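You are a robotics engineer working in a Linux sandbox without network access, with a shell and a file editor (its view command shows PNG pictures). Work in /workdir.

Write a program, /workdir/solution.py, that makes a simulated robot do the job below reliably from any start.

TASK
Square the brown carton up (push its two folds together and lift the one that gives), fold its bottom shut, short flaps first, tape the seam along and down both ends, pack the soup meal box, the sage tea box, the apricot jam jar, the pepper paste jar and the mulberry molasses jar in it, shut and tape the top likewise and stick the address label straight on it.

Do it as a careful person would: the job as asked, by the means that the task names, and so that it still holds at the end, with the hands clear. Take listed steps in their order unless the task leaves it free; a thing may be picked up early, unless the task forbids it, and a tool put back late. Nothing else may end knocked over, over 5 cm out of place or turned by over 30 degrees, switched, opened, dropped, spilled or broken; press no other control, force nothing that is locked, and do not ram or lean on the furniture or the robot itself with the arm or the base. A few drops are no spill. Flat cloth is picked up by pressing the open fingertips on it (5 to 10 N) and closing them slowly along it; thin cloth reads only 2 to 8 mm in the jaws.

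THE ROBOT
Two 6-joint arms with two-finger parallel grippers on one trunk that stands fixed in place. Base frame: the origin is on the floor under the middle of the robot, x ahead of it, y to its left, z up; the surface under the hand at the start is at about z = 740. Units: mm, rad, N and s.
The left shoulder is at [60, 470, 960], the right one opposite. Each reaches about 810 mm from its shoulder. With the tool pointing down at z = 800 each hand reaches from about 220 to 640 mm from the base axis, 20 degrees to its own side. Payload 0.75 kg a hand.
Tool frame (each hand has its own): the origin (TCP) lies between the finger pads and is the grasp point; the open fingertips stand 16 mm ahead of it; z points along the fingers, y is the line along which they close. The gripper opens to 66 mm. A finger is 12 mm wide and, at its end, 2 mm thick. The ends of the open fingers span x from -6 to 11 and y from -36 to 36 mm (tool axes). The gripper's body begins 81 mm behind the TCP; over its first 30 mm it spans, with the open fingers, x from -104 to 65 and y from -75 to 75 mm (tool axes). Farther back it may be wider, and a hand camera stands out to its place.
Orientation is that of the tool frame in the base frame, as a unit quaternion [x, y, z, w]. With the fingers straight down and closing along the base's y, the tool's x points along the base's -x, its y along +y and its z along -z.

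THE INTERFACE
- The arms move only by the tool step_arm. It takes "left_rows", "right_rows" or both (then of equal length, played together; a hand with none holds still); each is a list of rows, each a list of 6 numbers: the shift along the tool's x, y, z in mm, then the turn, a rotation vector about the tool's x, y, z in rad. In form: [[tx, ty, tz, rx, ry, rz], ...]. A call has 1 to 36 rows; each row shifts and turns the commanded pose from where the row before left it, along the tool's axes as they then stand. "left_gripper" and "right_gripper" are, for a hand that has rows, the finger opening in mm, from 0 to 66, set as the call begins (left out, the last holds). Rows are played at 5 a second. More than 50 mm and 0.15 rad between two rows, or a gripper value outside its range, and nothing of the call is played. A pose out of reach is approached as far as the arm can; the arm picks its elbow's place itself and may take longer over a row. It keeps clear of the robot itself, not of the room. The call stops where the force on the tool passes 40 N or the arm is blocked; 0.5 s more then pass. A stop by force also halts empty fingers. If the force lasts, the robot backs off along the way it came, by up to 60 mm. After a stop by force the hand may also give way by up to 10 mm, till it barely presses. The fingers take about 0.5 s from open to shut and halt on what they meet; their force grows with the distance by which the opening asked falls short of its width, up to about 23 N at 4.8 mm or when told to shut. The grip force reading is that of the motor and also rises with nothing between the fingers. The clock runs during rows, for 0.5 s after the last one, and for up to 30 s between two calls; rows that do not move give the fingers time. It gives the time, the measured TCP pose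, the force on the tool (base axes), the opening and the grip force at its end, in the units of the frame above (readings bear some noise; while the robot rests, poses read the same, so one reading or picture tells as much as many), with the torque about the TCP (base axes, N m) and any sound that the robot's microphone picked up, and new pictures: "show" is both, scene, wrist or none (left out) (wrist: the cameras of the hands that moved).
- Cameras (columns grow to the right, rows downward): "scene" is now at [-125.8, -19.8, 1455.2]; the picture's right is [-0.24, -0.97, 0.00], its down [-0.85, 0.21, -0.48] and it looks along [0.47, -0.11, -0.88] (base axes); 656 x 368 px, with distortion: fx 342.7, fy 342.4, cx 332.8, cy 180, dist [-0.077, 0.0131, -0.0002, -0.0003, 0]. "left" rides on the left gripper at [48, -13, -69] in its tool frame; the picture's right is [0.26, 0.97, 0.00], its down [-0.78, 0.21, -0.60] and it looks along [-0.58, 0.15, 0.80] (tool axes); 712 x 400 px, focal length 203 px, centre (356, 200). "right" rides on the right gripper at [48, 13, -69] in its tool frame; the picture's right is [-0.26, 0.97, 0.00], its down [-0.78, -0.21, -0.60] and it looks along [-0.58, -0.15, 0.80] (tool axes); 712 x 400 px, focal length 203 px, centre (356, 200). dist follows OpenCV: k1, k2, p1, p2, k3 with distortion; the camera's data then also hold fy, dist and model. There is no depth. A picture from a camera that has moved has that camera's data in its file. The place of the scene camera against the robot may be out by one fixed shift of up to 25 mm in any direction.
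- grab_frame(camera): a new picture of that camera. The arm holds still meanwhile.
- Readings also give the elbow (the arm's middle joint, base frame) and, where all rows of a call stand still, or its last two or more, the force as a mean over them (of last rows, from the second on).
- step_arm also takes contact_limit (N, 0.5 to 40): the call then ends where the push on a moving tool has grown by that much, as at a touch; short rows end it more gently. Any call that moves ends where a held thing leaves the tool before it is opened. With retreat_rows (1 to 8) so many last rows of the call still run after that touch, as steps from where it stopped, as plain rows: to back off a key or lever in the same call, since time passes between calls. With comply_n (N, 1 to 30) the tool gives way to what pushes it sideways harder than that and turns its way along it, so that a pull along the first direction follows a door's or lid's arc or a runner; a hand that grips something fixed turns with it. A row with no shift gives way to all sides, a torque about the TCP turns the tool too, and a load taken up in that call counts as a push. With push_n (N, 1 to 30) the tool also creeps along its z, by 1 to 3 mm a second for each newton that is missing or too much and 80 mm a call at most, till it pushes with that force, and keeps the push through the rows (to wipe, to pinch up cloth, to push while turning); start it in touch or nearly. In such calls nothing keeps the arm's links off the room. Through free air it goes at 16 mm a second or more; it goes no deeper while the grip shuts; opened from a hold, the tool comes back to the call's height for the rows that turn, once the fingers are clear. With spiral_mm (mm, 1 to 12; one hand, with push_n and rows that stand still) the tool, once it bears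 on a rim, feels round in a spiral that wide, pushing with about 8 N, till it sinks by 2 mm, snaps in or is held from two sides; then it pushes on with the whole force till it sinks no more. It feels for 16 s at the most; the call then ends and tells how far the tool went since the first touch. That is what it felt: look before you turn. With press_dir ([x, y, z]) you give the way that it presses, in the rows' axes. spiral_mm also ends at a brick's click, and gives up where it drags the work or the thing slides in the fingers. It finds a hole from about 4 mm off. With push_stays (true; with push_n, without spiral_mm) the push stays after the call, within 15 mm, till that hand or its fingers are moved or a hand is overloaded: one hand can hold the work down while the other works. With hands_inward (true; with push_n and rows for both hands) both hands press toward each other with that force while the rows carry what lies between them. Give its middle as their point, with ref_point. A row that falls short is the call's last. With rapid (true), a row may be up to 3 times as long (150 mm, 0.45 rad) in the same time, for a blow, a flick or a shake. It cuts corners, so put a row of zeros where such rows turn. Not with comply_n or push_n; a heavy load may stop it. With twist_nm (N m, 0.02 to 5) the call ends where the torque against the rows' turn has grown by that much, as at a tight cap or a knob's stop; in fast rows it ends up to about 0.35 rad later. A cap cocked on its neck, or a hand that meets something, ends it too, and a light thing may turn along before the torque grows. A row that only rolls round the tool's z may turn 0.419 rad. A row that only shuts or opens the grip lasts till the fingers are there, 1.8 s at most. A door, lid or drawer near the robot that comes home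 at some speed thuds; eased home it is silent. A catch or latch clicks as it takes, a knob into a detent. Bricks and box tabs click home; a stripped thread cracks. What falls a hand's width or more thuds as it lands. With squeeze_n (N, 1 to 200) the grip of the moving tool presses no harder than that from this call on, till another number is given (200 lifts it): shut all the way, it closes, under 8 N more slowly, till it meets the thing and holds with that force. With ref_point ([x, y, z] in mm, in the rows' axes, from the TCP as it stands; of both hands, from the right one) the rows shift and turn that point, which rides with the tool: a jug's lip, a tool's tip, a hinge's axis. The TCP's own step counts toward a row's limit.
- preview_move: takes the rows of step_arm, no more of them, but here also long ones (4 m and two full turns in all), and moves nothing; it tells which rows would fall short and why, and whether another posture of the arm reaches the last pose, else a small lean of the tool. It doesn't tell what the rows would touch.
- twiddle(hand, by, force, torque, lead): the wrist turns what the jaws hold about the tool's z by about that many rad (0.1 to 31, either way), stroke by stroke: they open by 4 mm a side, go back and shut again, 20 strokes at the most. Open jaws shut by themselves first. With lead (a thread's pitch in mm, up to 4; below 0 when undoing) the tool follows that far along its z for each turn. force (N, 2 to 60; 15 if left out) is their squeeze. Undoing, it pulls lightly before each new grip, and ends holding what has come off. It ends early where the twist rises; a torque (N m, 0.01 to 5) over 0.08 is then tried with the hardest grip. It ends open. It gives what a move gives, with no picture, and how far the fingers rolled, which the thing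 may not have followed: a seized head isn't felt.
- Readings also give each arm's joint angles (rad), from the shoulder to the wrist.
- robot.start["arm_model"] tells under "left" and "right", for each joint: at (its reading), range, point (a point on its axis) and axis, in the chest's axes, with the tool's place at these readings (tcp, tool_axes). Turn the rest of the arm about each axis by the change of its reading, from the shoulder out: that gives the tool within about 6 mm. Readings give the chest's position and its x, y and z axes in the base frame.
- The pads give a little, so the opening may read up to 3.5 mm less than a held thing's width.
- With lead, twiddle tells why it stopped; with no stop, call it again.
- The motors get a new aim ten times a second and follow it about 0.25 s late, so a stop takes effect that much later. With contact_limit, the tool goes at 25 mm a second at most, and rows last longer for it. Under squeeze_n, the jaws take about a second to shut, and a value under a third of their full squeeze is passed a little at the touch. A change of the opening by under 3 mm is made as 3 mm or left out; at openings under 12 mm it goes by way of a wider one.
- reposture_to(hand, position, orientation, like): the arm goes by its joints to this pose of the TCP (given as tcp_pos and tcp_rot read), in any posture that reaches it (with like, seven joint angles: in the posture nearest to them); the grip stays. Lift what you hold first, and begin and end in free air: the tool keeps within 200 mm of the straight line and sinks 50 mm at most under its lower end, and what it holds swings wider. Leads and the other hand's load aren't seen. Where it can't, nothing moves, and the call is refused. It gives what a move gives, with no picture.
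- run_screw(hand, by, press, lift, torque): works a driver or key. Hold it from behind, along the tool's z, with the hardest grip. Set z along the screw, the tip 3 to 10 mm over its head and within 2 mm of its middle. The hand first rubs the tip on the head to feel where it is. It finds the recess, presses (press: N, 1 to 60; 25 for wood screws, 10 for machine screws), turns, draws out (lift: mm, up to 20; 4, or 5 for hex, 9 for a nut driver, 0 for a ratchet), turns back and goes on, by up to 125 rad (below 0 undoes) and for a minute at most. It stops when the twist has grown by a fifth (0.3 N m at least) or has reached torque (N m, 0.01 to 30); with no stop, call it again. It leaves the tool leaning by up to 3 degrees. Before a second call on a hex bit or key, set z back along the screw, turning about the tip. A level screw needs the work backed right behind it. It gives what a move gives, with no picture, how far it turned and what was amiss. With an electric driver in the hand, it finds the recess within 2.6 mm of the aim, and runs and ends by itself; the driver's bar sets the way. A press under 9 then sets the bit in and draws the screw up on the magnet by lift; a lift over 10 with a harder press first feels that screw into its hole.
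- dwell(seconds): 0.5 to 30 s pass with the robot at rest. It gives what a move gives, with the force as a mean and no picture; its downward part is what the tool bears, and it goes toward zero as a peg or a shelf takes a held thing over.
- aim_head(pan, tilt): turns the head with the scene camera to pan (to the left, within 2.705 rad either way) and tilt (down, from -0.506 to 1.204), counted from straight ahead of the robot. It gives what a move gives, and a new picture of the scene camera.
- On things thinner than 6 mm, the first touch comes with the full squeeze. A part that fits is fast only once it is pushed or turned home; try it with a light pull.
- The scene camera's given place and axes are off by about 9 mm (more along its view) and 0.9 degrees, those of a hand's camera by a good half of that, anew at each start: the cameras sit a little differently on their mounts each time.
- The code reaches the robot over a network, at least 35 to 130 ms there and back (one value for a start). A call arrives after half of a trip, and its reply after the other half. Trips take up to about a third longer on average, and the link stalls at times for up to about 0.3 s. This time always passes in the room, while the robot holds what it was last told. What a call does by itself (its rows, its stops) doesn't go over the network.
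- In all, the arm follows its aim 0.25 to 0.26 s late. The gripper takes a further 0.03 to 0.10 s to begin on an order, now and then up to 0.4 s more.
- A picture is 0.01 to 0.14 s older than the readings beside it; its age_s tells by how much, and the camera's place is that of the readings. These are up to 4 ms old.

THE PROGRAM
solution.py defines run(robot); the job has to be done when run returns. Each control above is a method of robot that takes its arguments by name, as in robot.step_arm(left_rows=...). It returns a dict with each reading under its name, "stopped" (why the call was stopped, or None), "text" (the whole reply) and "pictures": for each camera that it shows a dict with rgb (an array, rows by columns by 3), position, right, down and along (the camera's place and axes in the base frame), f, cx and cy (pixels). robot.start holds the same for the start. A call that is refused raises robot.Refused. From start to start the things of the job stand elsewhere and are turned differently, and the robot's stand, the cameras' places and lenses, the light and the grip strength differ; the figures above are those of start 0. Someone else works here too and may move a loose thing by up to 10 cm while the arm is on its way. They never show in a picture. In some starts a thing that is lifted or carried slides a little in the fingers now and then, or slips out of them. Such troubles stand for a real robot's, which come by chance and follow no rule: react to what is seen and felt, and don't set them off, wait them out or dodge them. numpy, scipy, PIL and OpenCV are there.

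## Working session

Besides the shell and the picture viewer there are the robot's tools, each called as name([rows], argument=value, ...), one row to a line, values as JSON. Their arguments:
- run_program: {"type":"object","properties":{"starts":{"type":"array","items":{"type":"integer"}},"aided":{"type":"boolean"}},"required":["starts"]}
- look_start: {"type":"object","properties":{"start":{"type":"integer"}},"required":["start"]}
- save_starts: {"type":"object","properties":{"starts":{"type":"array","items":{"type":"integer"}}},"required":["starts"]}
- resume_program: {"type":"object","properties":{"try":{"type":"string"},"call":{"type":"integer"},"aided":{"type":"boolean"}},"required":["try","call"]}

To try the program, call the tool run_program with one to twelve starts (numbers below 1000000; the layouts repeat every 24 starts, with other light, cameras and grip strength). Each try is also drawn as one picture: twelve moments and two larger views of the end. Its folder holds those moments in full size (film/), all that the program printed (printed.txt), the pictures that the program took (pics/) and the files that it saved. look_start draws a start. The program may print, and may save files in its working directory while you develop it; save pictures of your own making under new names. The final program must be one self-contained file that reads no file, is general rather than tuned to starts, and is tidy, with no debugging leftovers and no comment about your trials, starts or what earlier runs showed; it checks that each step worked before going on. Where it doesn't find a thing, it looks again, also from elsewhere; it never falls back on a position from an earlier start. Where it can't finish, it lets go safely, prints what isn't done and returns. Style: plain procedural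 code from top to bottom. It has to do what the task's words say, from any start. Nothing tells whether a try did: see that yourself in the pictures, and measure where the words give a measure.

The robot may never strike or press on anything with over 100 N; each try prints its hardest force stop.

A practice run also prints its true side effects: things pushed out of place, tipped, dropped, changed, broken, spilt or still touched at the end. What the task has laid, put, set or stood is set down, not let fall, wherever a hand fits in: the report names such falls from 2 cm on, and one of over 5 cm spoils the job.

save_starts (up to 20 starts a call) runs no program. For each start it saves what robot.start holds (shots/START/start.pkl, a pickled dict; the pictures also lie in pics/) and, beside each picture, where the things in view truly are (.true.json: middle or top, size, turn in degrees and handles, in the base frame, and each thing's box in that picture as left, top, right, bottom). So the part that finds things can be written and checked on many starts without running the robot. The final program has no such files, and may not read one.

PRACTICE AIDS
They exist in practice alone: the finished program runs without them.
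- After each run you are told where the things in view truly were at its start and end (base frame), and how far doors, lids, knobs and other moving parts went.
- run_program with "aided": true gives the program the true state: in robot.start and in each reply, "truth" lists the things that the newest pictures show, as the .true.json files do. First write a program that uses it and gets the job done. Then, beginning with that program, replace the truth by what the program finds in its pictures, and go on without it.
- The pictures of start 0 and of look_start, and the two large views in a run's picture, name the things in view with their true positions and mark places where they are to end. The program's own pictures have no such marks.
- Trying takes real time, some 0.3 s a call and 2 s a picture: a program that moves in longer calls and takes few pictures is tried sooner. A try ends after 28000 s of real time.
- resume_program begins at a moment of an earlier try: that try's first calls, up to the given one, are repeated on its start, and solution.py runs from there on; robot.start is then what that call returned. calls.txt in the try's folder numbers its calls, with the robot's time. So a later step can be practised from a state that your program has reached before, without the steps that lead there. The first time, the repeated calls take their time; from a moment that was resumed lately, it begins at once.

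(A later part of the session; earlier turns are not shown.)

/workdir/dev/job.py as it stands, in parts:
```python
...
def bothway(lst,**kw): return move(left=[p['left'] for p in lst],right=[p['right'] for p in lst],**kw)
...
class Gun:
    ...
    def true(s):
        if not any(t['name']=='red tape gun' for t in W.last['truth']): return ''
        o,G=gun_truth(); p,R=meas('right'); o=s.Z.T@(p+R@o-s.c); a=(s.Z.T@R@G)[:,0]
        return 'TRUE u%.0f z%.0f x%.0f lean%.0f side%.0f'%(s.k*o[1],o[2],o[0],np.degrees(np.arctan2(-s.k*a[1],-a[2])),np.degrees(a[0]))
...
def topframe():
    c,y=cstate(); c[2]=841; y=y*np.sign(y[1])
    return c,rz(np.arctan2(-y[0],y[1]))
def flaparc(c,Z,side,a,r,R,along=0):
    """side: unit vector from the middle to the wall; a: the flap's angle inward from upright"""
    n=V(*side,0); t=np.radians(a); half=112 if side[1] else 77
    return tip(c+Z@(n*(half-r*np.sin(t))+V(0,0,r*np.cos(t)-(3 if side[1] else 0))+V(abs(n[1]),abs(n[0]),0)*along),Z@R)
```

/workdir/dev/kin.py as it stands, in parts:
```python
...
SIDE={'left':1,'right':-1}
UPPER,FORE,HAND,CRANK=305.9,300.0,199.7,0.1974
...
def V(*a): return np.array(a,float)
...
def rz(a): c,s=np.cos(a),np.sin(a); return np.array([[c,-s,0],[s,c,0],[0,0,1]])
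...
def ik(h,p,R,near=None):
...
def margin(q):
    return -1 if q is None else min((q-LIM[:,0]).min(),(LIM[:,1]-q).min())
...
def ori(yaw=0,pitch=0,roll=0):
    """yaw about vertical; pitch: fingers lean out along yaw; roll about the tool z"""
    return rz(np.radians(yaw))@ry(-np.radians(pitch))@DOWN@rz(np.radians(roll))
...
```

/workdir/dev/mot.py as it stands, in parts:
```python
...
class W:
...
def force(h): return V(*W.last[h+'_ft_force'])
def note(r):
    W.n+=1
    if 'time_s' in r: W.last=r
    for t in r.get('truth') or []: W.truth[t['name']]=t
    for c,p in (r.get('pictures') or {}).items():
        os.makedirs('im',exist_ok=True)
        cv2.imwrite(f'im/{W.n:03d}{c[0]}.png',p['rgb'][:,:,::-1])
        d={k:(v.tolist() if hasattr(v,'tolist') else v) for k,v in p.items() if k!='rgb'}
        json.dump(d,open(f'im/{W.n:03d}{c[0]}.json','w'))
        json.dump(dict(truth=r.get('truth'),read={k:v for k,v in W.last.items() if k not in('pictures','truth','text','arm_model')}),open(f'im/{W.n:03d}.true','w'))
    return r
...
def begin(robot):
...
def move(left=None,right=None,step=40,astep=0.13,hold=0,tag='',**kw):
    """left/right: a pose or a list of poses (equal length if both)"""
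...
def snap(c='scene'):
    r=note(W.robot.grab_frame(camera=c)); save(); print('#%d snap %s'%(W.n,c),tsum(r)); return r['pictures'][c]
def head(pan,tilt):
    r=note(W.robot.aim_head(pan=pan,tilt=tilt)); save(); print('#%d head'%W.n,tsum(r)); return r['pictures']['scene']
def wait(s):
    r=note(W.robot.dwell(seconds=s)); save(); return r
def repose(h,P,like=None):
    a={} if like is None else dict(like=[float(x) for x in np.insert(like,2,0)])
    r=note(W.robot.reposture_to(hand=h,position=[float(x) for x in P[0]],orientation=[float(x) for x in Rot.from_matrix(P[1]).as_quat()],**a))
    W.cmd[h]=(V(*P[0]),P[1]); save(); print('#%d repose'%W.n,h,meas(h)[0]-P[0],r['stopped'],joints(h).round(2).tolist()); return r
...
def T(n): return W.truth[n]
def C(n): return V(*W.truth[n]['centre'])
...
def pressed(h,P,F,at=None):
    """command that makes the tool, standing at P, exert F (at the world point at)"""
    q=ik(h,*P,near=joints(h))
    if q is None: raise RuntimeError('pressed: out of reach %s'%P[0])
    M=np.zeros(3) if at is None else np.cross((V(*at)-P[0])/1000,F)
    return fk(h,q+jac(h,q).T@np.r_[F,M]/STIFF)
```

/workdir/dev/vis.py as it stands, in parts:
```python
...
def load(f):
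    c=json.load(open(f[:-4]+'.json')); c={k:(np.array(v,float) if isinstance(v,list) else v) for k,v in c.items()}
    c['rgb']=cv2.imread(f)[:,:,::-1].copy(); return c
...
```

View /workdir/tmp/m.png

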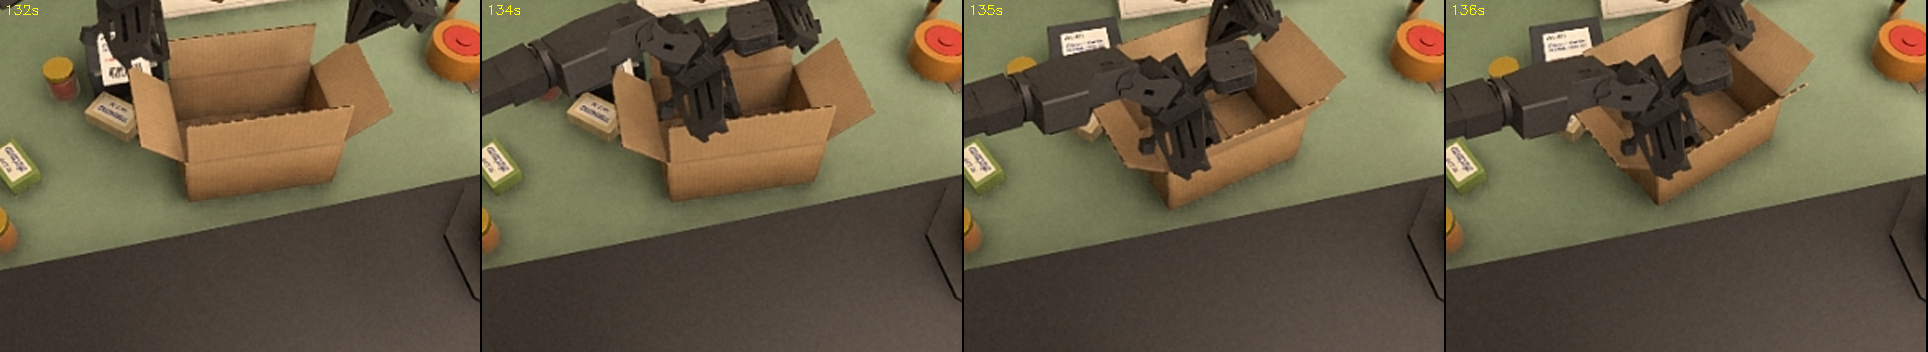

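```bash
cd /workdir; cat > solution.py <<'E'
import sys; sys.path.insert(0,'/workdir/dev')
from job import *
def run(robot):
    begin(robot)
    c,Z=topframe()
    up=lambda P,d:{h:(P[h][0]+V(0,0,d),P[h][1]) for h in P}
    def L(a,r,F=0):
        out={}
        for h,pitch,u in (('left',30,25),('right',15,42)):
            s=SIDE[h]; t=np.radians(a)
            P=flaparc(c,Z,(-s,0),a,r,ori(-90*s,pitch),u)
            out[h]=pressed(h,P,Z@V(-s*np.cos(t),0,np.sin(t))*F)
        return out
    bothway([up(L(25,62),50)])
    bothway([L(25,62)],step=15,show='scene')
    bothway([L(5,60),L(-5,60,6),L(-20,60,6)],step=8,show='scene')
    bothway([L(a,58,6) for a in (-35,-50)],step=10,show='scene')
    bothway([L(a,58,6) for a in (-65,-80,-90)],step=10,show='scene')
    bothway([L(a,60) for a in (-70,-45,-20)]+[up(L(0,60),50)],step=15,show='scene')
    move(left=(V(300,150,1080),ori(-40,20)),right=(V(330,-450,1080),ori(40,20)),show='scene')
E
python3 dry.py 073 132
```

```text
dry run ok
```

resume_program(try="073_start0", call=194, aided=true)

```text
start 0: the program ran to its end; ended at 492 s after 7 calls; force stops 0; side effects: none; picture: runs/074_start0/film.png
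truly, at the start (base frame, mm): brown carton middle [395.0, -225.0, 742.0], turned -90.0 degrees; soup meal box middle [424.0, 32.0, 754.0], turned -46.0 degrees; brown carton inside top [350.0, -225.0, 818.0], turned -90.0 degrees; sage tea box middle [385.0, 181.0, 753.0], turned 118.0 degrees; apricot jam jar middle [268.0, 204.0, 770.0], turned 156.0 degrees; pepper paste jar middle [531.0, 94.0, 770.0], turned 77.0 degrees; mulberry molasses jar middle [290.0, 120.0, 770.0], turned -90.0 degrees; address label middle [520.0, -15.0, 815.0], turned -90.0 degrees; brown carton left bottom flap middle [310.0, -190.0, 748.0], turned to 0.0 degrees (shut 90.0, open 0.0); brown carton left wall middle [395.0, -190.0, 748.0], turned to 2.0 degrees (shut 90.0, open 0.0); brown carton front bottom flap middle [306.0, -225.0, 742.0], turned to 0.0 degrees (shut 90.0, open 0.0); brown carton left top flap middle [480.0, -190.0, 748.0], turned to 0.0 degrees (shut 90.0, open 0.0); brown carton front top flap middle [484.0, -225.0, 742.0], turned to 0.0 degrees (shut 90.0, open 0.0); label feeder middle [546.0, -15.0, 777.0], turned -90.0 degrees; brown carton back bottom flap middle [306.0, -375.0, 751.0], turned to 0.0 degrees (shut 90.0, open 0.0); brown carton back wall middle [395.0, -375.0, 751.0], turned to 178.0 degrees (shut 90.0, open 0.0)
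truly, at the end (base frame, mm): brown carton middle [403.0, -179.0, 792.0], turned -93.0 degrees; soup meal box middle [447.0, 15.0, 754.0], turned -43.0 degrees; brown carton inside top [326.0, -175.0, 749.0], turned -93.0 degrees; sage tea box middle [385.0, 181.0, 753.0], turned 118.0 degrees; apricot jam jar middle [268.0, 204.0, 770.0], turned 156.0 degrees; pepper paste jar middle [531.0, 94.0, 770.0], turned 77.0 degrees; mulberry molasses jar middle [291.0, 307.0, 770.0], turned -91.0 degrees; address label middle [520.0, -15.0, 815.0], turned -90.0 degrees; brown carton right top flap middle [322.0, -320.0, 864.0], turned to -50.3 degrees (shut 90.0, open 0.0); brown carton left top flap middle [332.0, -40.0, 867.0], turned to -45.0 degrees (shut 90.0, open 0.0); brown carton right wall middle [321.0, -290.0, 793.0], turned to 87.4 degrees (shut 90.0, open 0.0); brown carton back top flap middle [225.0, -177.0, 874.0], turned to -41.2 degrees (shut 90.0, open 0.0); brown carton left wall middle [331.0, -67.0, 793.0], turned to 87.4 degrees (shut 90.0, open 0.0); brown carton front top flap middle [435.0, -180.0, 864.0], turned to -56.0 degrees (shut 90.0, open 0.0); red tape gun middle [419.0, -611.0, 769.0], turned 9.0 degrees; brown carton right bottom flap middle [321.0, -252.0, 746.0], turned to 89.7 degrees (shut 90.0, open 0.0)
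truly, parts that move: brown carton left bottom flap turns from 90 (shut) to 0 (open) degrees: 0 at the start, 0 to 89.7 on the way, 89.7 at the end; brown carton left wall turns from 90 (shut) to 0 (open) degrees: 2 at the start, 2 to 87.4 on the way, 87.4 at the end; brown carton front bottom flap turns from 90 (shut) to 0 (open) degrees: 0 at the start, 0 to 90.1 on the way, 90 at the end; brown carton left top flap turns from 90 (shut) to 0 (open) degrees: 0 at the start, -90.1 to 0 on the way, -45 at the end; brown carton front top flap turns from 90 (shut) to 0 (open) degrees: 0 at the start, -108.8 to 0 on the way, -56 at the end; brown carton back bottom flap turns from 90 (shut) to 0 (open) degrees: 0 at the start, 0 to 89.3 on the way, 89.3 at the end; brown carton back wall turns from 90 (shut) to 0 (open) degrees: 178 at the start, 92.6 to 178 on the way, 92.6 at the end; brown carton right top flap turns from 90 (shut) to 0 (open) degrees: 0.6 at the start, -101.1 to 0.6 on the way, -50.3 at the end
resumed from /workdir/runs/073_start0/st/0132.pkl
#133  l [ 295 -146  963] e[0 1 2] [0 0 0] F[-5 14 -3] w0 r [ 392 -153  953] e[ -5  -5 -10] [-1  1  0] F[-5 -5 -1] w0 
#134  l [ 296 -147  904] e[ 1  0 -7] [1 0 0] F[  5 -12   1] w0 r [ 397 -150  910] e[ 1 -2 -2] [-1  0  0] F[1 1 3] w0 C[420, -183, 793] y-93 t89 backB=89 backT=1 backwall=92 frontB=90 frontT=-1 leftB=89 leftT=-45 leftwall=87
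#135  l [ 251 -144  899] e[30  6 -6] [ 0 -1  2] F[ 9 -8  0] w0 r [ 434 -149  902] e[-20  10 -10] [-1  2  2] F[-13  -4   1] w0 C[417, -178, 793] y-90 t89 backB=89 backT=-28 backwall=92 frontB=90 frontT=-23 leftB=89 leftT=-45 leftwall=87
#136  l [ 246 -141  895] e[41  2 16] [-2 -2  3] F[7 0 6] w0 r [ 455 -148  882] e[-18  11  -6] [-1  2  1] F[-13  -4   4] w0 C[416, -177, 794] y-91 t91 backB=89 backT=-31 backwall=92 frontB=90 frontT=-66 leftB=89 leftT=-45 leftwall=87
#137  l [ 237 -142  867] e[27 -6 28] [-3 -2  2] F[ 5 -3 10] w0 r [ 472 -150  846] e[-5  5  0] [0 0 0] F[-3 -1  6] w0 C[416, -177, 794] y-91 t91 backB=89 backT=-82 backwall=92 frontB=90 frontT=-108 leftB=89 leftT=-45 leftwall=87
#138  l [ 264 -146  968] e[-5  0  3] [ 0  0 -1] F[-6 14 -3] w0 r [ 421 -152  947] e[ -2  -3 -20] [-2  2  0] F[ 0  0 -4] w0 C[403, -179, 792] y-93 t89 backT=-41 backwall=92 frontB=90 frontT=-56 leftB=89 leftT=-45 leftwall=87 rightT=-50
#139  l [ 298  145 1080] e[-2 -5  0] [-1  0 -1] F[ 3 -5  3] w0 r [ 332 -450 1073] e[ 2  0 -7] [0 1 0] F[4 1 1] w0 C[403, -179, 792] y-93 t89 backT=-41 frontT=-56 leftT=-45 leftwall=87 rightB=89 rightT=-50 rightwall=87
```

```bash
cd /workdir; cat dev/lay.py; python3 - <<'E'
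import json,glob
for s in range(12):
    th={}
    for f in glob.glob(f'shots/{s}/pics/*.true.json'):
        for t in json.load(open(f))['things']: th[t['name']]=t
    o=[]
    for n,k in (('brown carton','C'),('red tape gun','G'),('label feeder','F'),('address label','L'),('soup meal box','soup'),('sage tea box','tea'),('apricot jam jar','ap'),('pepper paste jar','pe'),('mulberry molasses jar','mu')):
        t=th.get(n)
        if t: c=t.get('centre') or t.get('top'); o.append('%s(%d,%d%s)'%(k,c[0],c[1],'' if 'jar' in n else ' %d'%t['yaw']))
    print(s,*o, [n for n in th if not any(w in n for w in('carton','gun','label','box','jar'))])
E
```

```text
import sys; sys.path.insert(0,'/workdir/dev')
from kin import *
import json,glob,cv2
ims=[]
for s in range(12):
    T={}
    for f in glob.glob(f'/workdir/shots/{s}/pics/*.true.json'):
        d=json.load(open(f)); d=d if isinstance(d,list) else d.get('things',d)
        for t in d: T[t['name']]=t
    im=np.full((260,480,3),255,np.uint8); k=0.4
    P=lambda p:(int((450-p[1])*k),int((800-p[0])*k))
    def box(c,a,b,yaw,col):
        R=rz(np.radians(yaw)); pts=[P(V(*c)+R@V(i*a/2,j*b/2,0)) for i,j in((1,1),(1,-1),(-1,-1),(-1,1))]
        cv2.polylines(im,[np.array(pts)],True,col,1)
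    for x in range(200,800,100): cv2.line(im,P((x,450)),P((x,-750)),(230,230,230))
    for y in range(-700,450,100): cv2.line(im,P((150,y)),P((800,y)),(230,230,230) if y else (150,150,150))
    for n,t in T.items():
        if n=='brown carton':
            R=rz(np.radians(t['yaw'])); box(V(*t['centre'])+R@V(75,0,0),370,254,t['yaw'],(0,90,160)); box(t['centre'],220,101,t['yaw'],(0,90,160))
        elif 'jar' in n and 'goal' not in n: cv2.circle(im,P(t['centre']),int(26*k),(0,0,255))
        elif 'carton' not in n and 'size' in t: box(t['centre'],t['size'][0],t['size'][1],t['yaw'],(0,150,0) if 'box' in n else (0,0,0))
    cv2.putText(im,str(s),(4,16),0,0.6,(0,0,0)); cv2.rectangle(im,(0,0),(479,259),(0,0,0))
    ims.append(im)
    if s==0: print({n:{k:v for k,v in t.items() if k!='box'} for n,t in T.items() if 'flap' not in n or 'left bottom' in n})
cv2.imwrite('/workdir/tmp/lay.png',np.vstack([np.hstack(ims[i:i+3]) for i in range(0,12,3)]))
0 C(395,-225 -90) F(546,-15 -90) L(520,-15 -90) soup(424,32 -46) tea(385,181 118) ap(268,204) pe(531,94) mu(290,120) []
1 C(395,-125 -90) L(520,85 -90) soup(389,46 100) tea(405,160 -90) ap(375,254) pe(564,-27) mu(284,251) []
2 C(462,-178 -61) F(669,122 -62) L(646,110 -62) soup(467,75 82) tea(364,56 161) ap(447,167) pe(564,270) mu(408,289) []
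3 F(617,85 -61) L(595,72 -61) soup(485,230 58) tea(405,124 -106) ap(323,-24) pe(474,19) mu(321,260) []
4 C(344,-171 -62) F(544,53 -112) L(520,62 -112) soup(406,44 -85) tea(533,246 -175) ap(290,29) pe(372,189) mu(348,314) []
5 C(517,-196 -84) F(621,30 -95) L(595,32 -95) soup(491,46 113) tea(484,156 14) ap(357,-8) pe(350,102) mu(326,181) []
6 C(434,-204 -111) L(614,46 -69) soup(491,7 -147) tea(461,212 90) ap(376,9) pe(391,120) mu(316,215) []
7 C(405,-257 -93) L(530,-17 -97) soup(417,26 -80) tea(335,161 -154) ap(384,-52) pe(283,47) mu(481,150) []
8 C(360,-129 -84) L(551,75 -78) soup(443,84 -20) tea(349,209 -149) ap(327,105) pe(574,201) mu(446,263) []
9 C(445,-75 -90) F(596,135 -90) L(570,135 -90) soup(422,96 0) tea(455,210 -90) ap(349,120) pe(490,285) mu(343,239) []
10 C(380,-197 -94) L(603,50 -117) soup(477,59 40) tea(525,180 80) ap(367,8) pe(310,116) mu(322,264) []
11 C(320,-176 -88) L(541,67 -92) soup(420,26 -98) tea(310,174 0) ap(442,292) pe(297,272) mu(291,52) []
```

```bash
cd /workdir; python3 - <<'E'
import cv2,numpy as np
ims=[cv2.imread(f'shots/{s}/pics/000_scene.png') for s in (0,2,3,5,7,9)]
cv2.imwrite('tmp/m.png',np.vstack([np.hstack(ims[i:i+2]) for i in range(0,6,2)]))
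E
ls shots/0/pics
```

```text
000_left.json
000_left.png
000_left.true.json
000_right.json
000_right.png
000_right.true.json
000_scene.json
000_scene.png
000_scene.true.json
```

View /workdir/tmp/m.png

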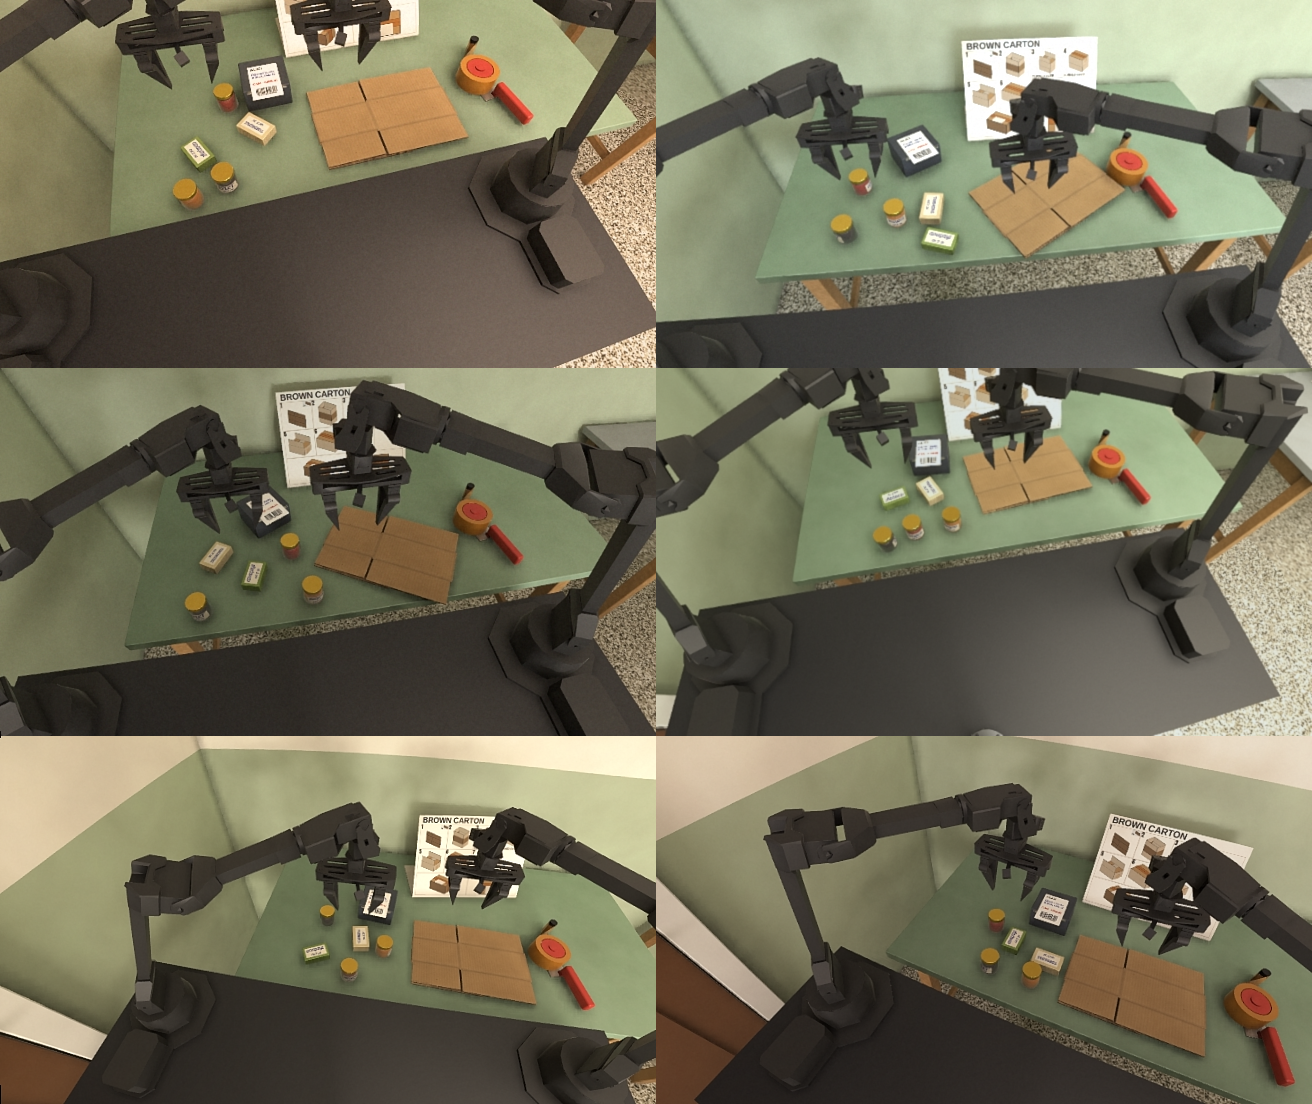

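```bash
cd /workdir; cat dev/survey0.py; cat start0/pics/000_left.json; echo; cat start0/pics/000_scene.json; echo; python3 - <<'E'
import pickle,json
s=pickle.load(open('shots/0/start.pkl','rb'))
print([k for k in s]); print(s['arm_model']['left'] if 'arm_model' in s else '')
for t in json.load(open('shots/0/pics/000_scene.true.json'))['things']:
    if 'carton' in t['name'] and 'flap' not in t['name'] or 'top flap' in t['name']: print({k:v for k,v in t.items() if k not in('box','moves')})
E
```

```text
import sys; sys.path.insert(0,'/workdir/dev')
from vis import *
import glob
from scipy import ndimage as ni
for s in range(12):
    c=load(f'/workdir/shots/{s}/pics/000_scene.png'); T={}
    for f in glob.glob(f'/workdir/shots/{s}/pics/*.true.json'):
        for t in json.load(open(f))['things']: T[t['name']]=t
    S={t['name']:t for t in json.load(open(f'/workdir/shots/{s}/pics/000_scene.true.json'))['things']}
    off=[]
    for n,t in S.items():
        if 'jar' in n or 'box' in n:
            b=t['box']; off.append((V(*t['centre'])-onz(c,V((b[0]+b[2])/2,(b[1]+b[3])/2),t['centre'][2]))[:2])
    off=np.mean(off,0)
    im=c['rgb'].astype(float); r,g,b=im[...,0],im[...,1],im[...,2]
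    m=(r>2.3*g)&(r>50); L,n=ni.label(m); pts=[]
    for i in np.argsort(-ni.sum(m,L,range(1,n+1)))[:2]+1:
        v,u=np.nonzero(L==i); pts.append(onz(c,np.c_[u,v]+.5,790).mean(0)[:2]+off)
    pts.sort(key=lambda p:-p[0])
    l=T.get('address label'); k=T.get('brown carton')
    print(s,'off',off.round(),'roll',pts[0].round(),'handle',pts[1].round(),'label',l['centre'][:2],l['yaw'],'rel',(V(*l['centre'][:2])-pts[0]).round(),'carton',k and (k['centre'][:2],k['yaw'],(V(*k['centre'][:2])-pts[0]).round()), T.get('red tape gun',{}).get('centre'))
{"position": [290.3, 94.2, 1105.3], "right": [-0.2516, 0.9676, 0.0221], "down": [0.7843, 0.1905, 0.5903], "along": [0.567, 0.1658, -0.8069], "f": 202.8, "cx": 356.0, "cy": 200.0, "age_s": 0.111}
{"position": [-125.8, -19.8, 1455.2], "right": [-0.2372, -0.9715, 0.0], "down": [-0.8504, 0.2076, -0.4834], "along": [0.4696, -0.1146, -0.8754], "f": 342.7, "cx": 332.8, "cy": 180.0, "fy": 342.4, "dist": [-0.077, 0.0131, -0.0002, -0.0003, 0], "model": "radial", "age_s": 0.092}
['stopped', 'text', 'time_s', 'left_tcp_pos', 'left_tcp_rot', 'left_ft_force', 'left_ft_torque', 'left_gripper_width', 'left_finger_force', 'left_joint angles', 'left_elbow', 'right_tcp_pos', 'right_tcp_rot', 'right_ft_force', 'right_ft_torque', 'right_gripper_width', 'right_finger_force', 'right_joint angles', 'right_elbow', 'chest position', 'chest axes', 'head pan, tilt', 'pictures', 'arm_model']
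{'at': [0.91769, 0.35675, 0.0, 1.16483, 0.00105, 1.64532, 0.91351], 'range': [[-3.05433, 3.05433], [-1.81514, 1.22173], [0.0, 0.0], [0.03491, 3.10669], [-3.05433, 3.05433], [-1.8326, 2.19911], [-3.05433, 3.05433]], 'point': [[60.0, 470.0, -48.1], [60.0, 470.0, 0.0], [60.0, 470.0, 0.0], [157.6, 342.5, 260.3], [278.9, 183.8, 270.2], [339.6, 104.5, 275.1], [337.9, 106.5, 170.4]], 'axis': [[0.0, 0.0, -1.0], [0.7942, 0.6076, 0.0], [0.0, 0.0, 0.0], [0.7942, 0.6076, 0.0], [-0.6069, 0.7933, -0.0493], [0.7943, 0.6076, -0.0011], [0.0161, -0.0193, 0.9997]], 'slides': [False, False, False, False, False, False, False], 'tcp': [336.5, 108.4, 75.4], 'tool_axes': [[-0.9999, 0.0033, 0.0154], [0.0036, 0.9998, 0.0193], [-0.0153, 0.0193, -0.9997]]}
{'name': 'brown carton', 'centre': [395.0, -225.0, 742.0], 'size': [220.0, 101.0, 4.0], 'yaw': -90.0, 'tilt': 0, 'foot_top_z': [740.0, 743.0]}
{'name': 'brown carton inside', 'top': [350.0, -225.0, 818.0], 'size': [208.0, 138.0], 'yaw': -90.0}
{'name': 'brown carton left wall', 'centre': [395.0, -190.0, 748.0], 'axis': [-1.0, 0.0, 0.0], 'pivot': [395.0, -265.0, 749.0], 'now': 2.0, 'shut_open': [90.0, 0.0]}
{'name': 'brown carton left top flap', 'centre': [480.0, -190.0, 748.0], 'handles': [[510.0, -190.0, 748.0]], 'axis': [0.0, 1.0, -0.03], 'pivot': [442.0, -190.0, 748.0], 'now': 0.0, 'shut_open': [90.0, 0.0]}
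{'name': 'brown carton front top flap', 'centre': [484.0, -225.0, 742.0], 'handles': [[514.0, -225.0, 742.0]], 'axis': [0.0, -1.0, 0.0], 'pivot': [446.0, -225.0, 742.0], 'now': 0.0, 'shut_open': [90.0, 0.0]}
{'name': 'brown carton back wall', 'centre': [395.0, -375.0, 751.0], 'axis': [-1.0, 0.0, 0.0], 'pivot': [395.0, -485.0, 749.0], 'now': 178.0, 'shut_open': [90.0, 0.0]}
```

```bash
cd /workdir; python3 - <<'E'
import cv2,numpy as np
ims=[cv2.imread(f'shots/{s}/pics/000_right.png')[::-1,::-1] for s in (0,5)]
cv2.imwrite('tmp/m.png',np.hstack(ims))
E
```

```text
(no output)
```

View /workdir/tmp/m.png

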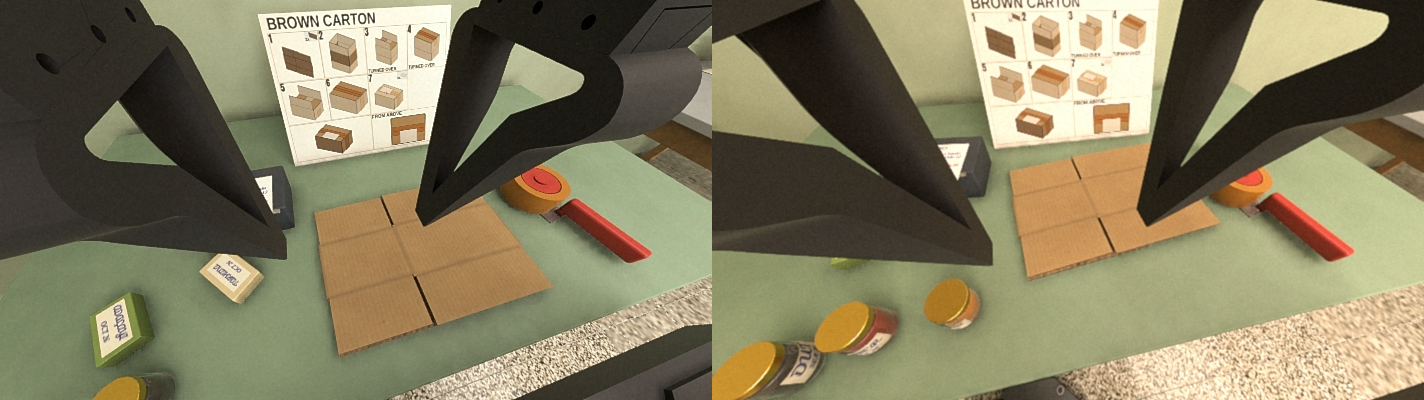

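```bash
cd /workdir; cat > solution.py <<'E'
import sys; sys.path.insert(0,'/workdir/dev')
from job import *
def run(robot):
    begin(robot); W.verbose=False
    import io,contextlib
    rng=np.random.default_rng(1)
    t=T('brown carton'); c=C('brown carton')+rz(np.radians(t['yaw']))@V(75,0,0)
    park={h:(V(250,SIDE[h]*430,1080),ori(0,10)) for h in SIDE}
    move(**park)
    with contextlib.redirect_stdout(io.StringIO()):
      head(-0.35,1.0)
      for h in ('right','left'):
        n=0
        while n<22:
            p=V(rng.uniform(270,480),rng.uniform(-520,0) if h=='right' else rng.uniform(-170,200),rng.uniform(880,1040))
            R=ori(rng.uniform(-120,120),rng.uniform(0,85),rng.uniform(-180,180))
            q=ik(h,p,R)
            if margin(q)<0.15 or q[4]<0.25: continue
            hull=np.array([p+R@V(x,y,z) for x in(-104,70) for y in(-75,75) for z in(-81,-200)])
            if hull[:,2].min()<880 or hull[:,0].max()>590 or (p-R[:,2]*HAND)[0]<190: continue
            eye=p+R@V(48,-13*SIDE[h],-69); s=-SIDE[h]
            d=R.T@(c-eye); al=d@V(-.58,-.15*s,.8); 
            if al<170 or np.linalg.norm(d)>480 or abs(d@V(-.26*s,.97,0))>0.6*al or not -0.55*al<d@V(-.78,-.21*s,-.6)<0.15*al: continue
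            try: repose(h,(p,R),like=q)
            except robot.Refused: continue
            wait(0.5); snap(h); n+=1
        repose(h,park[h],like=ik(h,*park[h]))
      snap()
E
sed -i 's/^def note(r):/def note(r):/' dev/mot.py; echo ok
```

```text
ok
```

run_program(starts=[0,5,10], aided=true)

```text
start 0: the program ran to its end; ended at 159 s after 137 calls; force stops 0; side effects: none; picture: runs/075_start0/film.png
truly, at the start (base frame, mm): brown carton middle [395.0, -225.0, 742.0], turned -90.0 degrees; soup meal box middle [424.0, 32.0, 754.0], turned -46.0 degrees; brown carton inside top [350.0, -225.0, 818.0], turned -90.0 degrees; sage tea box middle [385.0, 181.0, 753.0], turned 118.0 degrees; apricot jam jar middle [268.0, 204.0, 770.0], turned 156.0 degrees; pepper paste jar middle [531.0, 94.0, 770.0], turned 77.0 degrees; mulberry molasses jar middle [290.0, 120.0, 770.0], turned -90.0 degrees; address label middle [520.0, -15.0, 815.0], turned -90.0 degrees; brown carton left bottom flap middle [310.0, -190.0, 748.0], turned to 0.0 degrees (shut 90.0, open 0.0); brown carton left wall middle [395.0, -190.0, 748.0], turned to 2.0 degrees (shut 90.0, open 0.0); brown carton front bottom flap middle [306.0, -225.0, 742.0], turned to 0.0 degrees (shut 90.0, open 0.0); brown carton left top flap middle [480.0, -190.0, 748.0], turned to 0.0 degrees (shut 90.0, open 0.0); brown carton front top flap middle [484.0, -225.0, 742.0], turned to 0.0 degrees (shut 90.0, open 0.0); label feeder middle [546.0, -15.0, 777.0], turned -90.0 degrees; brown carton back bottom flap middle [306.0, -375.0, 751.0], turned to 0.0 degrees (shut 90.0, open 0.0); brown carton back wall middle [395.0, -375.0, 751.0], turned to 178.0 degrees (shut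 90.0, open 0.0)
truly, at the end (base frame, mm): brown carton middle [395.0, -225.0, 742.0], turned -90.0 degrees; soup meal box middle [424.0, 32.0, 754.0], turned -46.0 degrees; brown carton inside top [350.0, -225.0, 818.0], turned -90.0 degrees; sage tea box middle [385.0, 181.0, 753.0], turned 118.0 degrees; apricot jam jar middle [268.0, 204.0, 770.0], turned 156.0 degrees; pepper paste jar middle [531.0, 94.0, 770.0], turned 77.0 degrees; mulberry molasses jar middle [290.0, 120.0, 770.0], turned -90.0 degrees; address label middle [520.0, -15.0, 815.0], turned -90.0 degrees; brown carton back bottom flap middle [306.0, -375.0, 751.0], turned to 0.0 degrees (shut 90.0, open 0.0); brown carton back wall middle [395.0, -375.0, 751.0], turned to 178.0 degrees (shut 90.0, open 0.0); brown carton front bottom flap middle [306.0, -225.0, 742.0], turned to 0.0 degrees (shut 90.0, open 0.0); red tape gun middle [414.0, -606.0, 769.0], turned 10.0 degrees; brown carton back top flap middle [484.0, -375.0, 751.0], turned to 0.0 degrees (shut 90.0, open 0.0); brown carton left bottom flap middle [310.0, -190.0, 748.0], turned to 0.0 degrees (shut 90.0, open 0.0); brown carton left wall middle [395.0, -190.0, 748.0], turned to 2.0 degrees (shut 90.0, open 0.0)
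truly, parts that move: brown carton left bottom flap turns from 90 (shut) to 0 (open) degrees: 0 at the start, 0 to 0 on the way, 0 at the end; brown carton left wall turns from 90 (shut) to 0 (open) degrees: 2 at the start, 2 to 2 on the way, 2 at the end; brown carton front bottom flap turns from 90 (shut) to 0 (open) degrees: 0 at the start, 0 to 0 on the way, 0 at the end; brown carton left top flap turns from 90 (shut) to 0 (open) degrees: 0 at the start, 0 to 0 on the way, 0 at the end; brown carton front top flap turns from 90 (shut) to 0 (open) degrees: 0 at the start, 0 to 0 on the way, 0 at the end; brown carton back bottom flap turns from 90 (shut) to 0 (open) degrees: 0 at the start, 0 to 0 on the way, 0 at the end; brown carton back wall turns from 90 (shut) to 0 (open) degrees: 178 at the start, 178 to 178 on the way, 178 at the end; brown carton back top flap turns from 90 (shut) to 0 (open) degrees: 0 at the start, 0 to 0 on the way, 0 at the end

start 5: the program ran to its end; ended at 162 s after 137 calls; force stops 0; side effects: none; picture: runs/075_start5/film.png
truly, at the start (base frame, mm): brown carton middle [517.0, -196.0, 742.0], turned -84.0 degrees; soup meal box middle [491.0, 46.0, 754.0], turned 113.0 degrees; brown carton inside top [472.0, -200.0, 818.0], turned -84.0 degrees; sage tea box middle [484.0, 156.0, 753.0], turned 14.0 degrees; apricot jam jar middle [357.0, -8.0, 770.0], turned -111.0 degrees; pepper paste jar middle [350.0, 102.0, 770.0], turned -80.0 degrees; mulberry molasses jar middle [326.0, 181.0, 770.0], turned 20.0 degrees; address label middle [595.0, 32.0, 815.0], turned -95.0 degrees; brown carton left bottom flap middle [429.0, -169.0, 748.0], turned to 0.0 degrees (shut 90.0, open 0.0);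 brown carton front bottom flap middle [428.0, -205.0, 742.0], turned to 0.0 degrees (shut 90.0, open 0.0); brown carton left wall middle [513.0, -161.0, 748.0], turned to 2.0 degrees (shut 90.0, open 0.0); brown carton back bottom flap middle [443.0, -354.0, 751.0], turned to 0.0 degrees (shut 90.0, open 0.0); brown carton left top flap middle [598.0, -152.0, 748.0], turned to 0.0 degrees (shut 90.0, open 0.0); brown carton back wall middle [532.0, -345.0, 751.0], turned to 178.0 degrees (shut 90.0, open 0.0); label feeder middle [621.0, 30.0, 777.0], turned -95.0 degrees; brown carton front top flap middle [605.0, -187.0, 742.0], turned to 0.0 degrees (shut 90.0, open 0.0)
truly, at the end (base frame, mm): brown carton middle [517.0, -196.0, 742.0], turned -84.0 degrees; soup meal box middle [491.0, 46.0, 754.0], turned 113.0 degrees; brown carton inside top [472.0, -200.0, 818.0], turned -84.0 degrees; sage tea box middle [484.0, 156.0, 753.0], turned 14.0 degrees; apricot jam jar middle [357.0, -8.0, 770.0], turned -111.0 degrees; pepper paste jar middle [350.0, 102.0, 770.0], turned -80.0 degrees; mulberry molasses jar middle [326.0, 181.0, 770.0], turned 20.0 degrees; address label middle [595.0, 32.0, 815.0], turned -95.0 degrees; brown carton back bottom flap middle [443.0, -354.0, 751.0], turned to 0.0 degrees (shut 90.0, open 0.0); red tape gun middle [464.0, -556.0, 769.0], turned 10.0 degrees; brown carton back wall middle [532.0, -345.0, 751.0], turned to 178.0 degrees (shut 90.0, open 0.0); brown carton front bottom flap middle [428.0, -205.0, 742.0], turned to 0.0 degrees (shut 90.0, open 0.0)
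truly, parts that move: brown carton left bottom flap turns from 90 (shut) to 0 (open) degrees: 0 at the start, 0 to 0 on the way, 0 at the end; brown carton front bottom flap turns from 90 (shut) to 0 (open) degrees: 0 at the start, 0 to 0 on the way, 0 at the end; brown carton left wall turns from 90 (shut) to 0 (open) degrees: 2 at the start, 2 to 2 on the way, 2 at the end; brown carton back bottom flap turns from 90 (shut) to 0 (open) degrees: 0 at the start, 0 to 0 on the way, 0 at the end; brown carton left top flap turns from 90 (shut) to 0 (open) degrees: 0 at the start, 0 to 0 on the way, 0 at the end; brown carton back wall turns from 90 (shut) to 0 (open) degrees: 178 at the start, 178 to 178 on the way, 178 at the end; brown carton front top flap turns from 90 (shut) to 0 (open) degrees: 0 at the start, 0 to 0 on the way, 0 at the end; brown carton back top flap turns from 90 (shut) to 0 (open) degrees: 0 at the start, 0 to 0 on the way, 0 at the end

start 10: the program ran to its end; ended at 161 s after 137 calls; force stops 0; side effects: none; picture: runs/075_start10/film.png
truly, at the start (base frame, mm): brown carton middle [380.0, -197.0, 742.0], turned -94.0 degrees; soup meal box middle [477.0, 59.0, 754.0], turned 40.0 degrees; brown carton inside top [336.0, -194.0, 818.0], turned -94.0 degrees; sage tea box middle [525.0, 180.0, 753.0], turned 80.0 degrees; apricot jam jar middle [367.0, 8.0, 770.0], turned -179.0 degrees; pepper paste jar middle [310.0, 116.0, 770.0], turned 78.0 degrees; mulberry molasses jar middle [322.0, 264.0, 770.0], turned -172.0 degrees; address label middle [603.0, 50.0, 815.0], turned -117.0 degrees; brown carton left wall middle [383.0, -162.0, 748.0], turned to 2.0 degrees (shut 90.0, open 0.0); brown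 carton left top flap middle [467.0, -168.0, 748.0], turned to 0.0 degrees (shut 90.0, open 0.0); brown carton front top flap middle [469.0, -203.0, 742.0], turned to 0.0 degrees (shut 90.0, open 0.0); brown carton back wall middle [369.0, -346.0, 751.0], turned to 178.0 degrees (shut 90.0, open 0.0); brown carton left bottom flap middle [298.0, -156.0, 748.0], turned to 0.0 degrees (shut 90.0, open 0.0); brown carton front bottom flap middle [291.0, -190.0, 742.0], turned to 0.0 degrees (shut 90.0, open 0.0); brown carton back top flap middle [458.0, -353.0, 751.0], turned to 0.0 degrees (shut 90.0, open 0.0); brown carton back bottom flap middle [280.0, -340.0, 751.0], turned to 0.0 degrees (shut 90.0, open 0.0)
truly, at the end (base frame, mm): brown carton middle [380.0, -197.0, 742.0], turned -94.0 degrees; soup meal box middle [477.0, 59.0, 754.0], turned 40.0 degrees; brown carton inside top [336.0, -194.0, 818.0], turned -94.0 degrees; sage tea box middle [525.0, 180.0, 753.0], turned 80.0 degrees; apricot jam jar middle [367.0, 8.0, 770.0], turned -179.0 degrees; pepper paste jar middle [310.0, 116.0, 770.0], turned 78.0 degrees; mulberry molasses jar middle [322.0, 264.0, 770.0], turned -172.0 degrees; address label middle [603.0, 50.0, 815.0], turned -117.0 degrees; brown carton back bottom flap middle [280.0, -340.0, 751.0], turned to 0.0 degrees (shut 90.0, open 0.0); brown carton back wall middle [369.0, -346.0, 751.0], turned to 178.0 degrees (shut 90.0, open 0.0); brown carton back top flap middle [458.0, -353.0, 751.0], turned to 0.0 degrees (shut 90.0, open 0.0); red tape gun middle [464.0, -556.0, 769.0], turned 10.0 degrees; brown carton front bottom flap middle [291.0, -190.0, 742.0], turned to 0.0 degrees (shut 90.0, open 0.0); brown carton left bottom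 flap middle [298.0, -156.0, 748.0], turned to 0.0 degrees (shut 90.0, open 0.0); brown carton left wall middle [383.0, -162.0, 748.0], turned to 2.0 degrees (shut 90.0, open 0.0)
truly, parts that move: brown carton left wall turns from 90 (shut) to 0 (open) degrees: 2 at the start, 2 to 2 on the way, 2 at the end; brown carton left top flap turns from 90 (shut) to 0 (open) degrees: 0 at the start, 0 to 0 on the way, 0 at the end; brown carton front top flap turns from 90 (shut) to 0 (open) degrees: 0 at the start, 0 to 0 on the way, 0 at the end; brown carton back wall turns from 90 (shut) to 0 (open) degrees: 178 at the start, 178 to 178 on the way, 178 at the end; brown carton left bottom flap turns from 90 (shut) to 0 (open) degrees: 0 at the start, 0 to 0 on the way, 0 at the end; brown carton front bottom flap turns from 90 (shut) to 0 (open) degrees: 0 at the start, 0 to 0 on the way, 0 at the end; brown carton back top flap turns from 90 (shut) to 0 (open) degrees: 0 at the start, 0 to 0 on the way, 0 at the end; brown carton back bottom flap turns from 90 (shut) to 0 (open) degrees: 0 at the start, 0 to 0 on the way, 0 at the end
```

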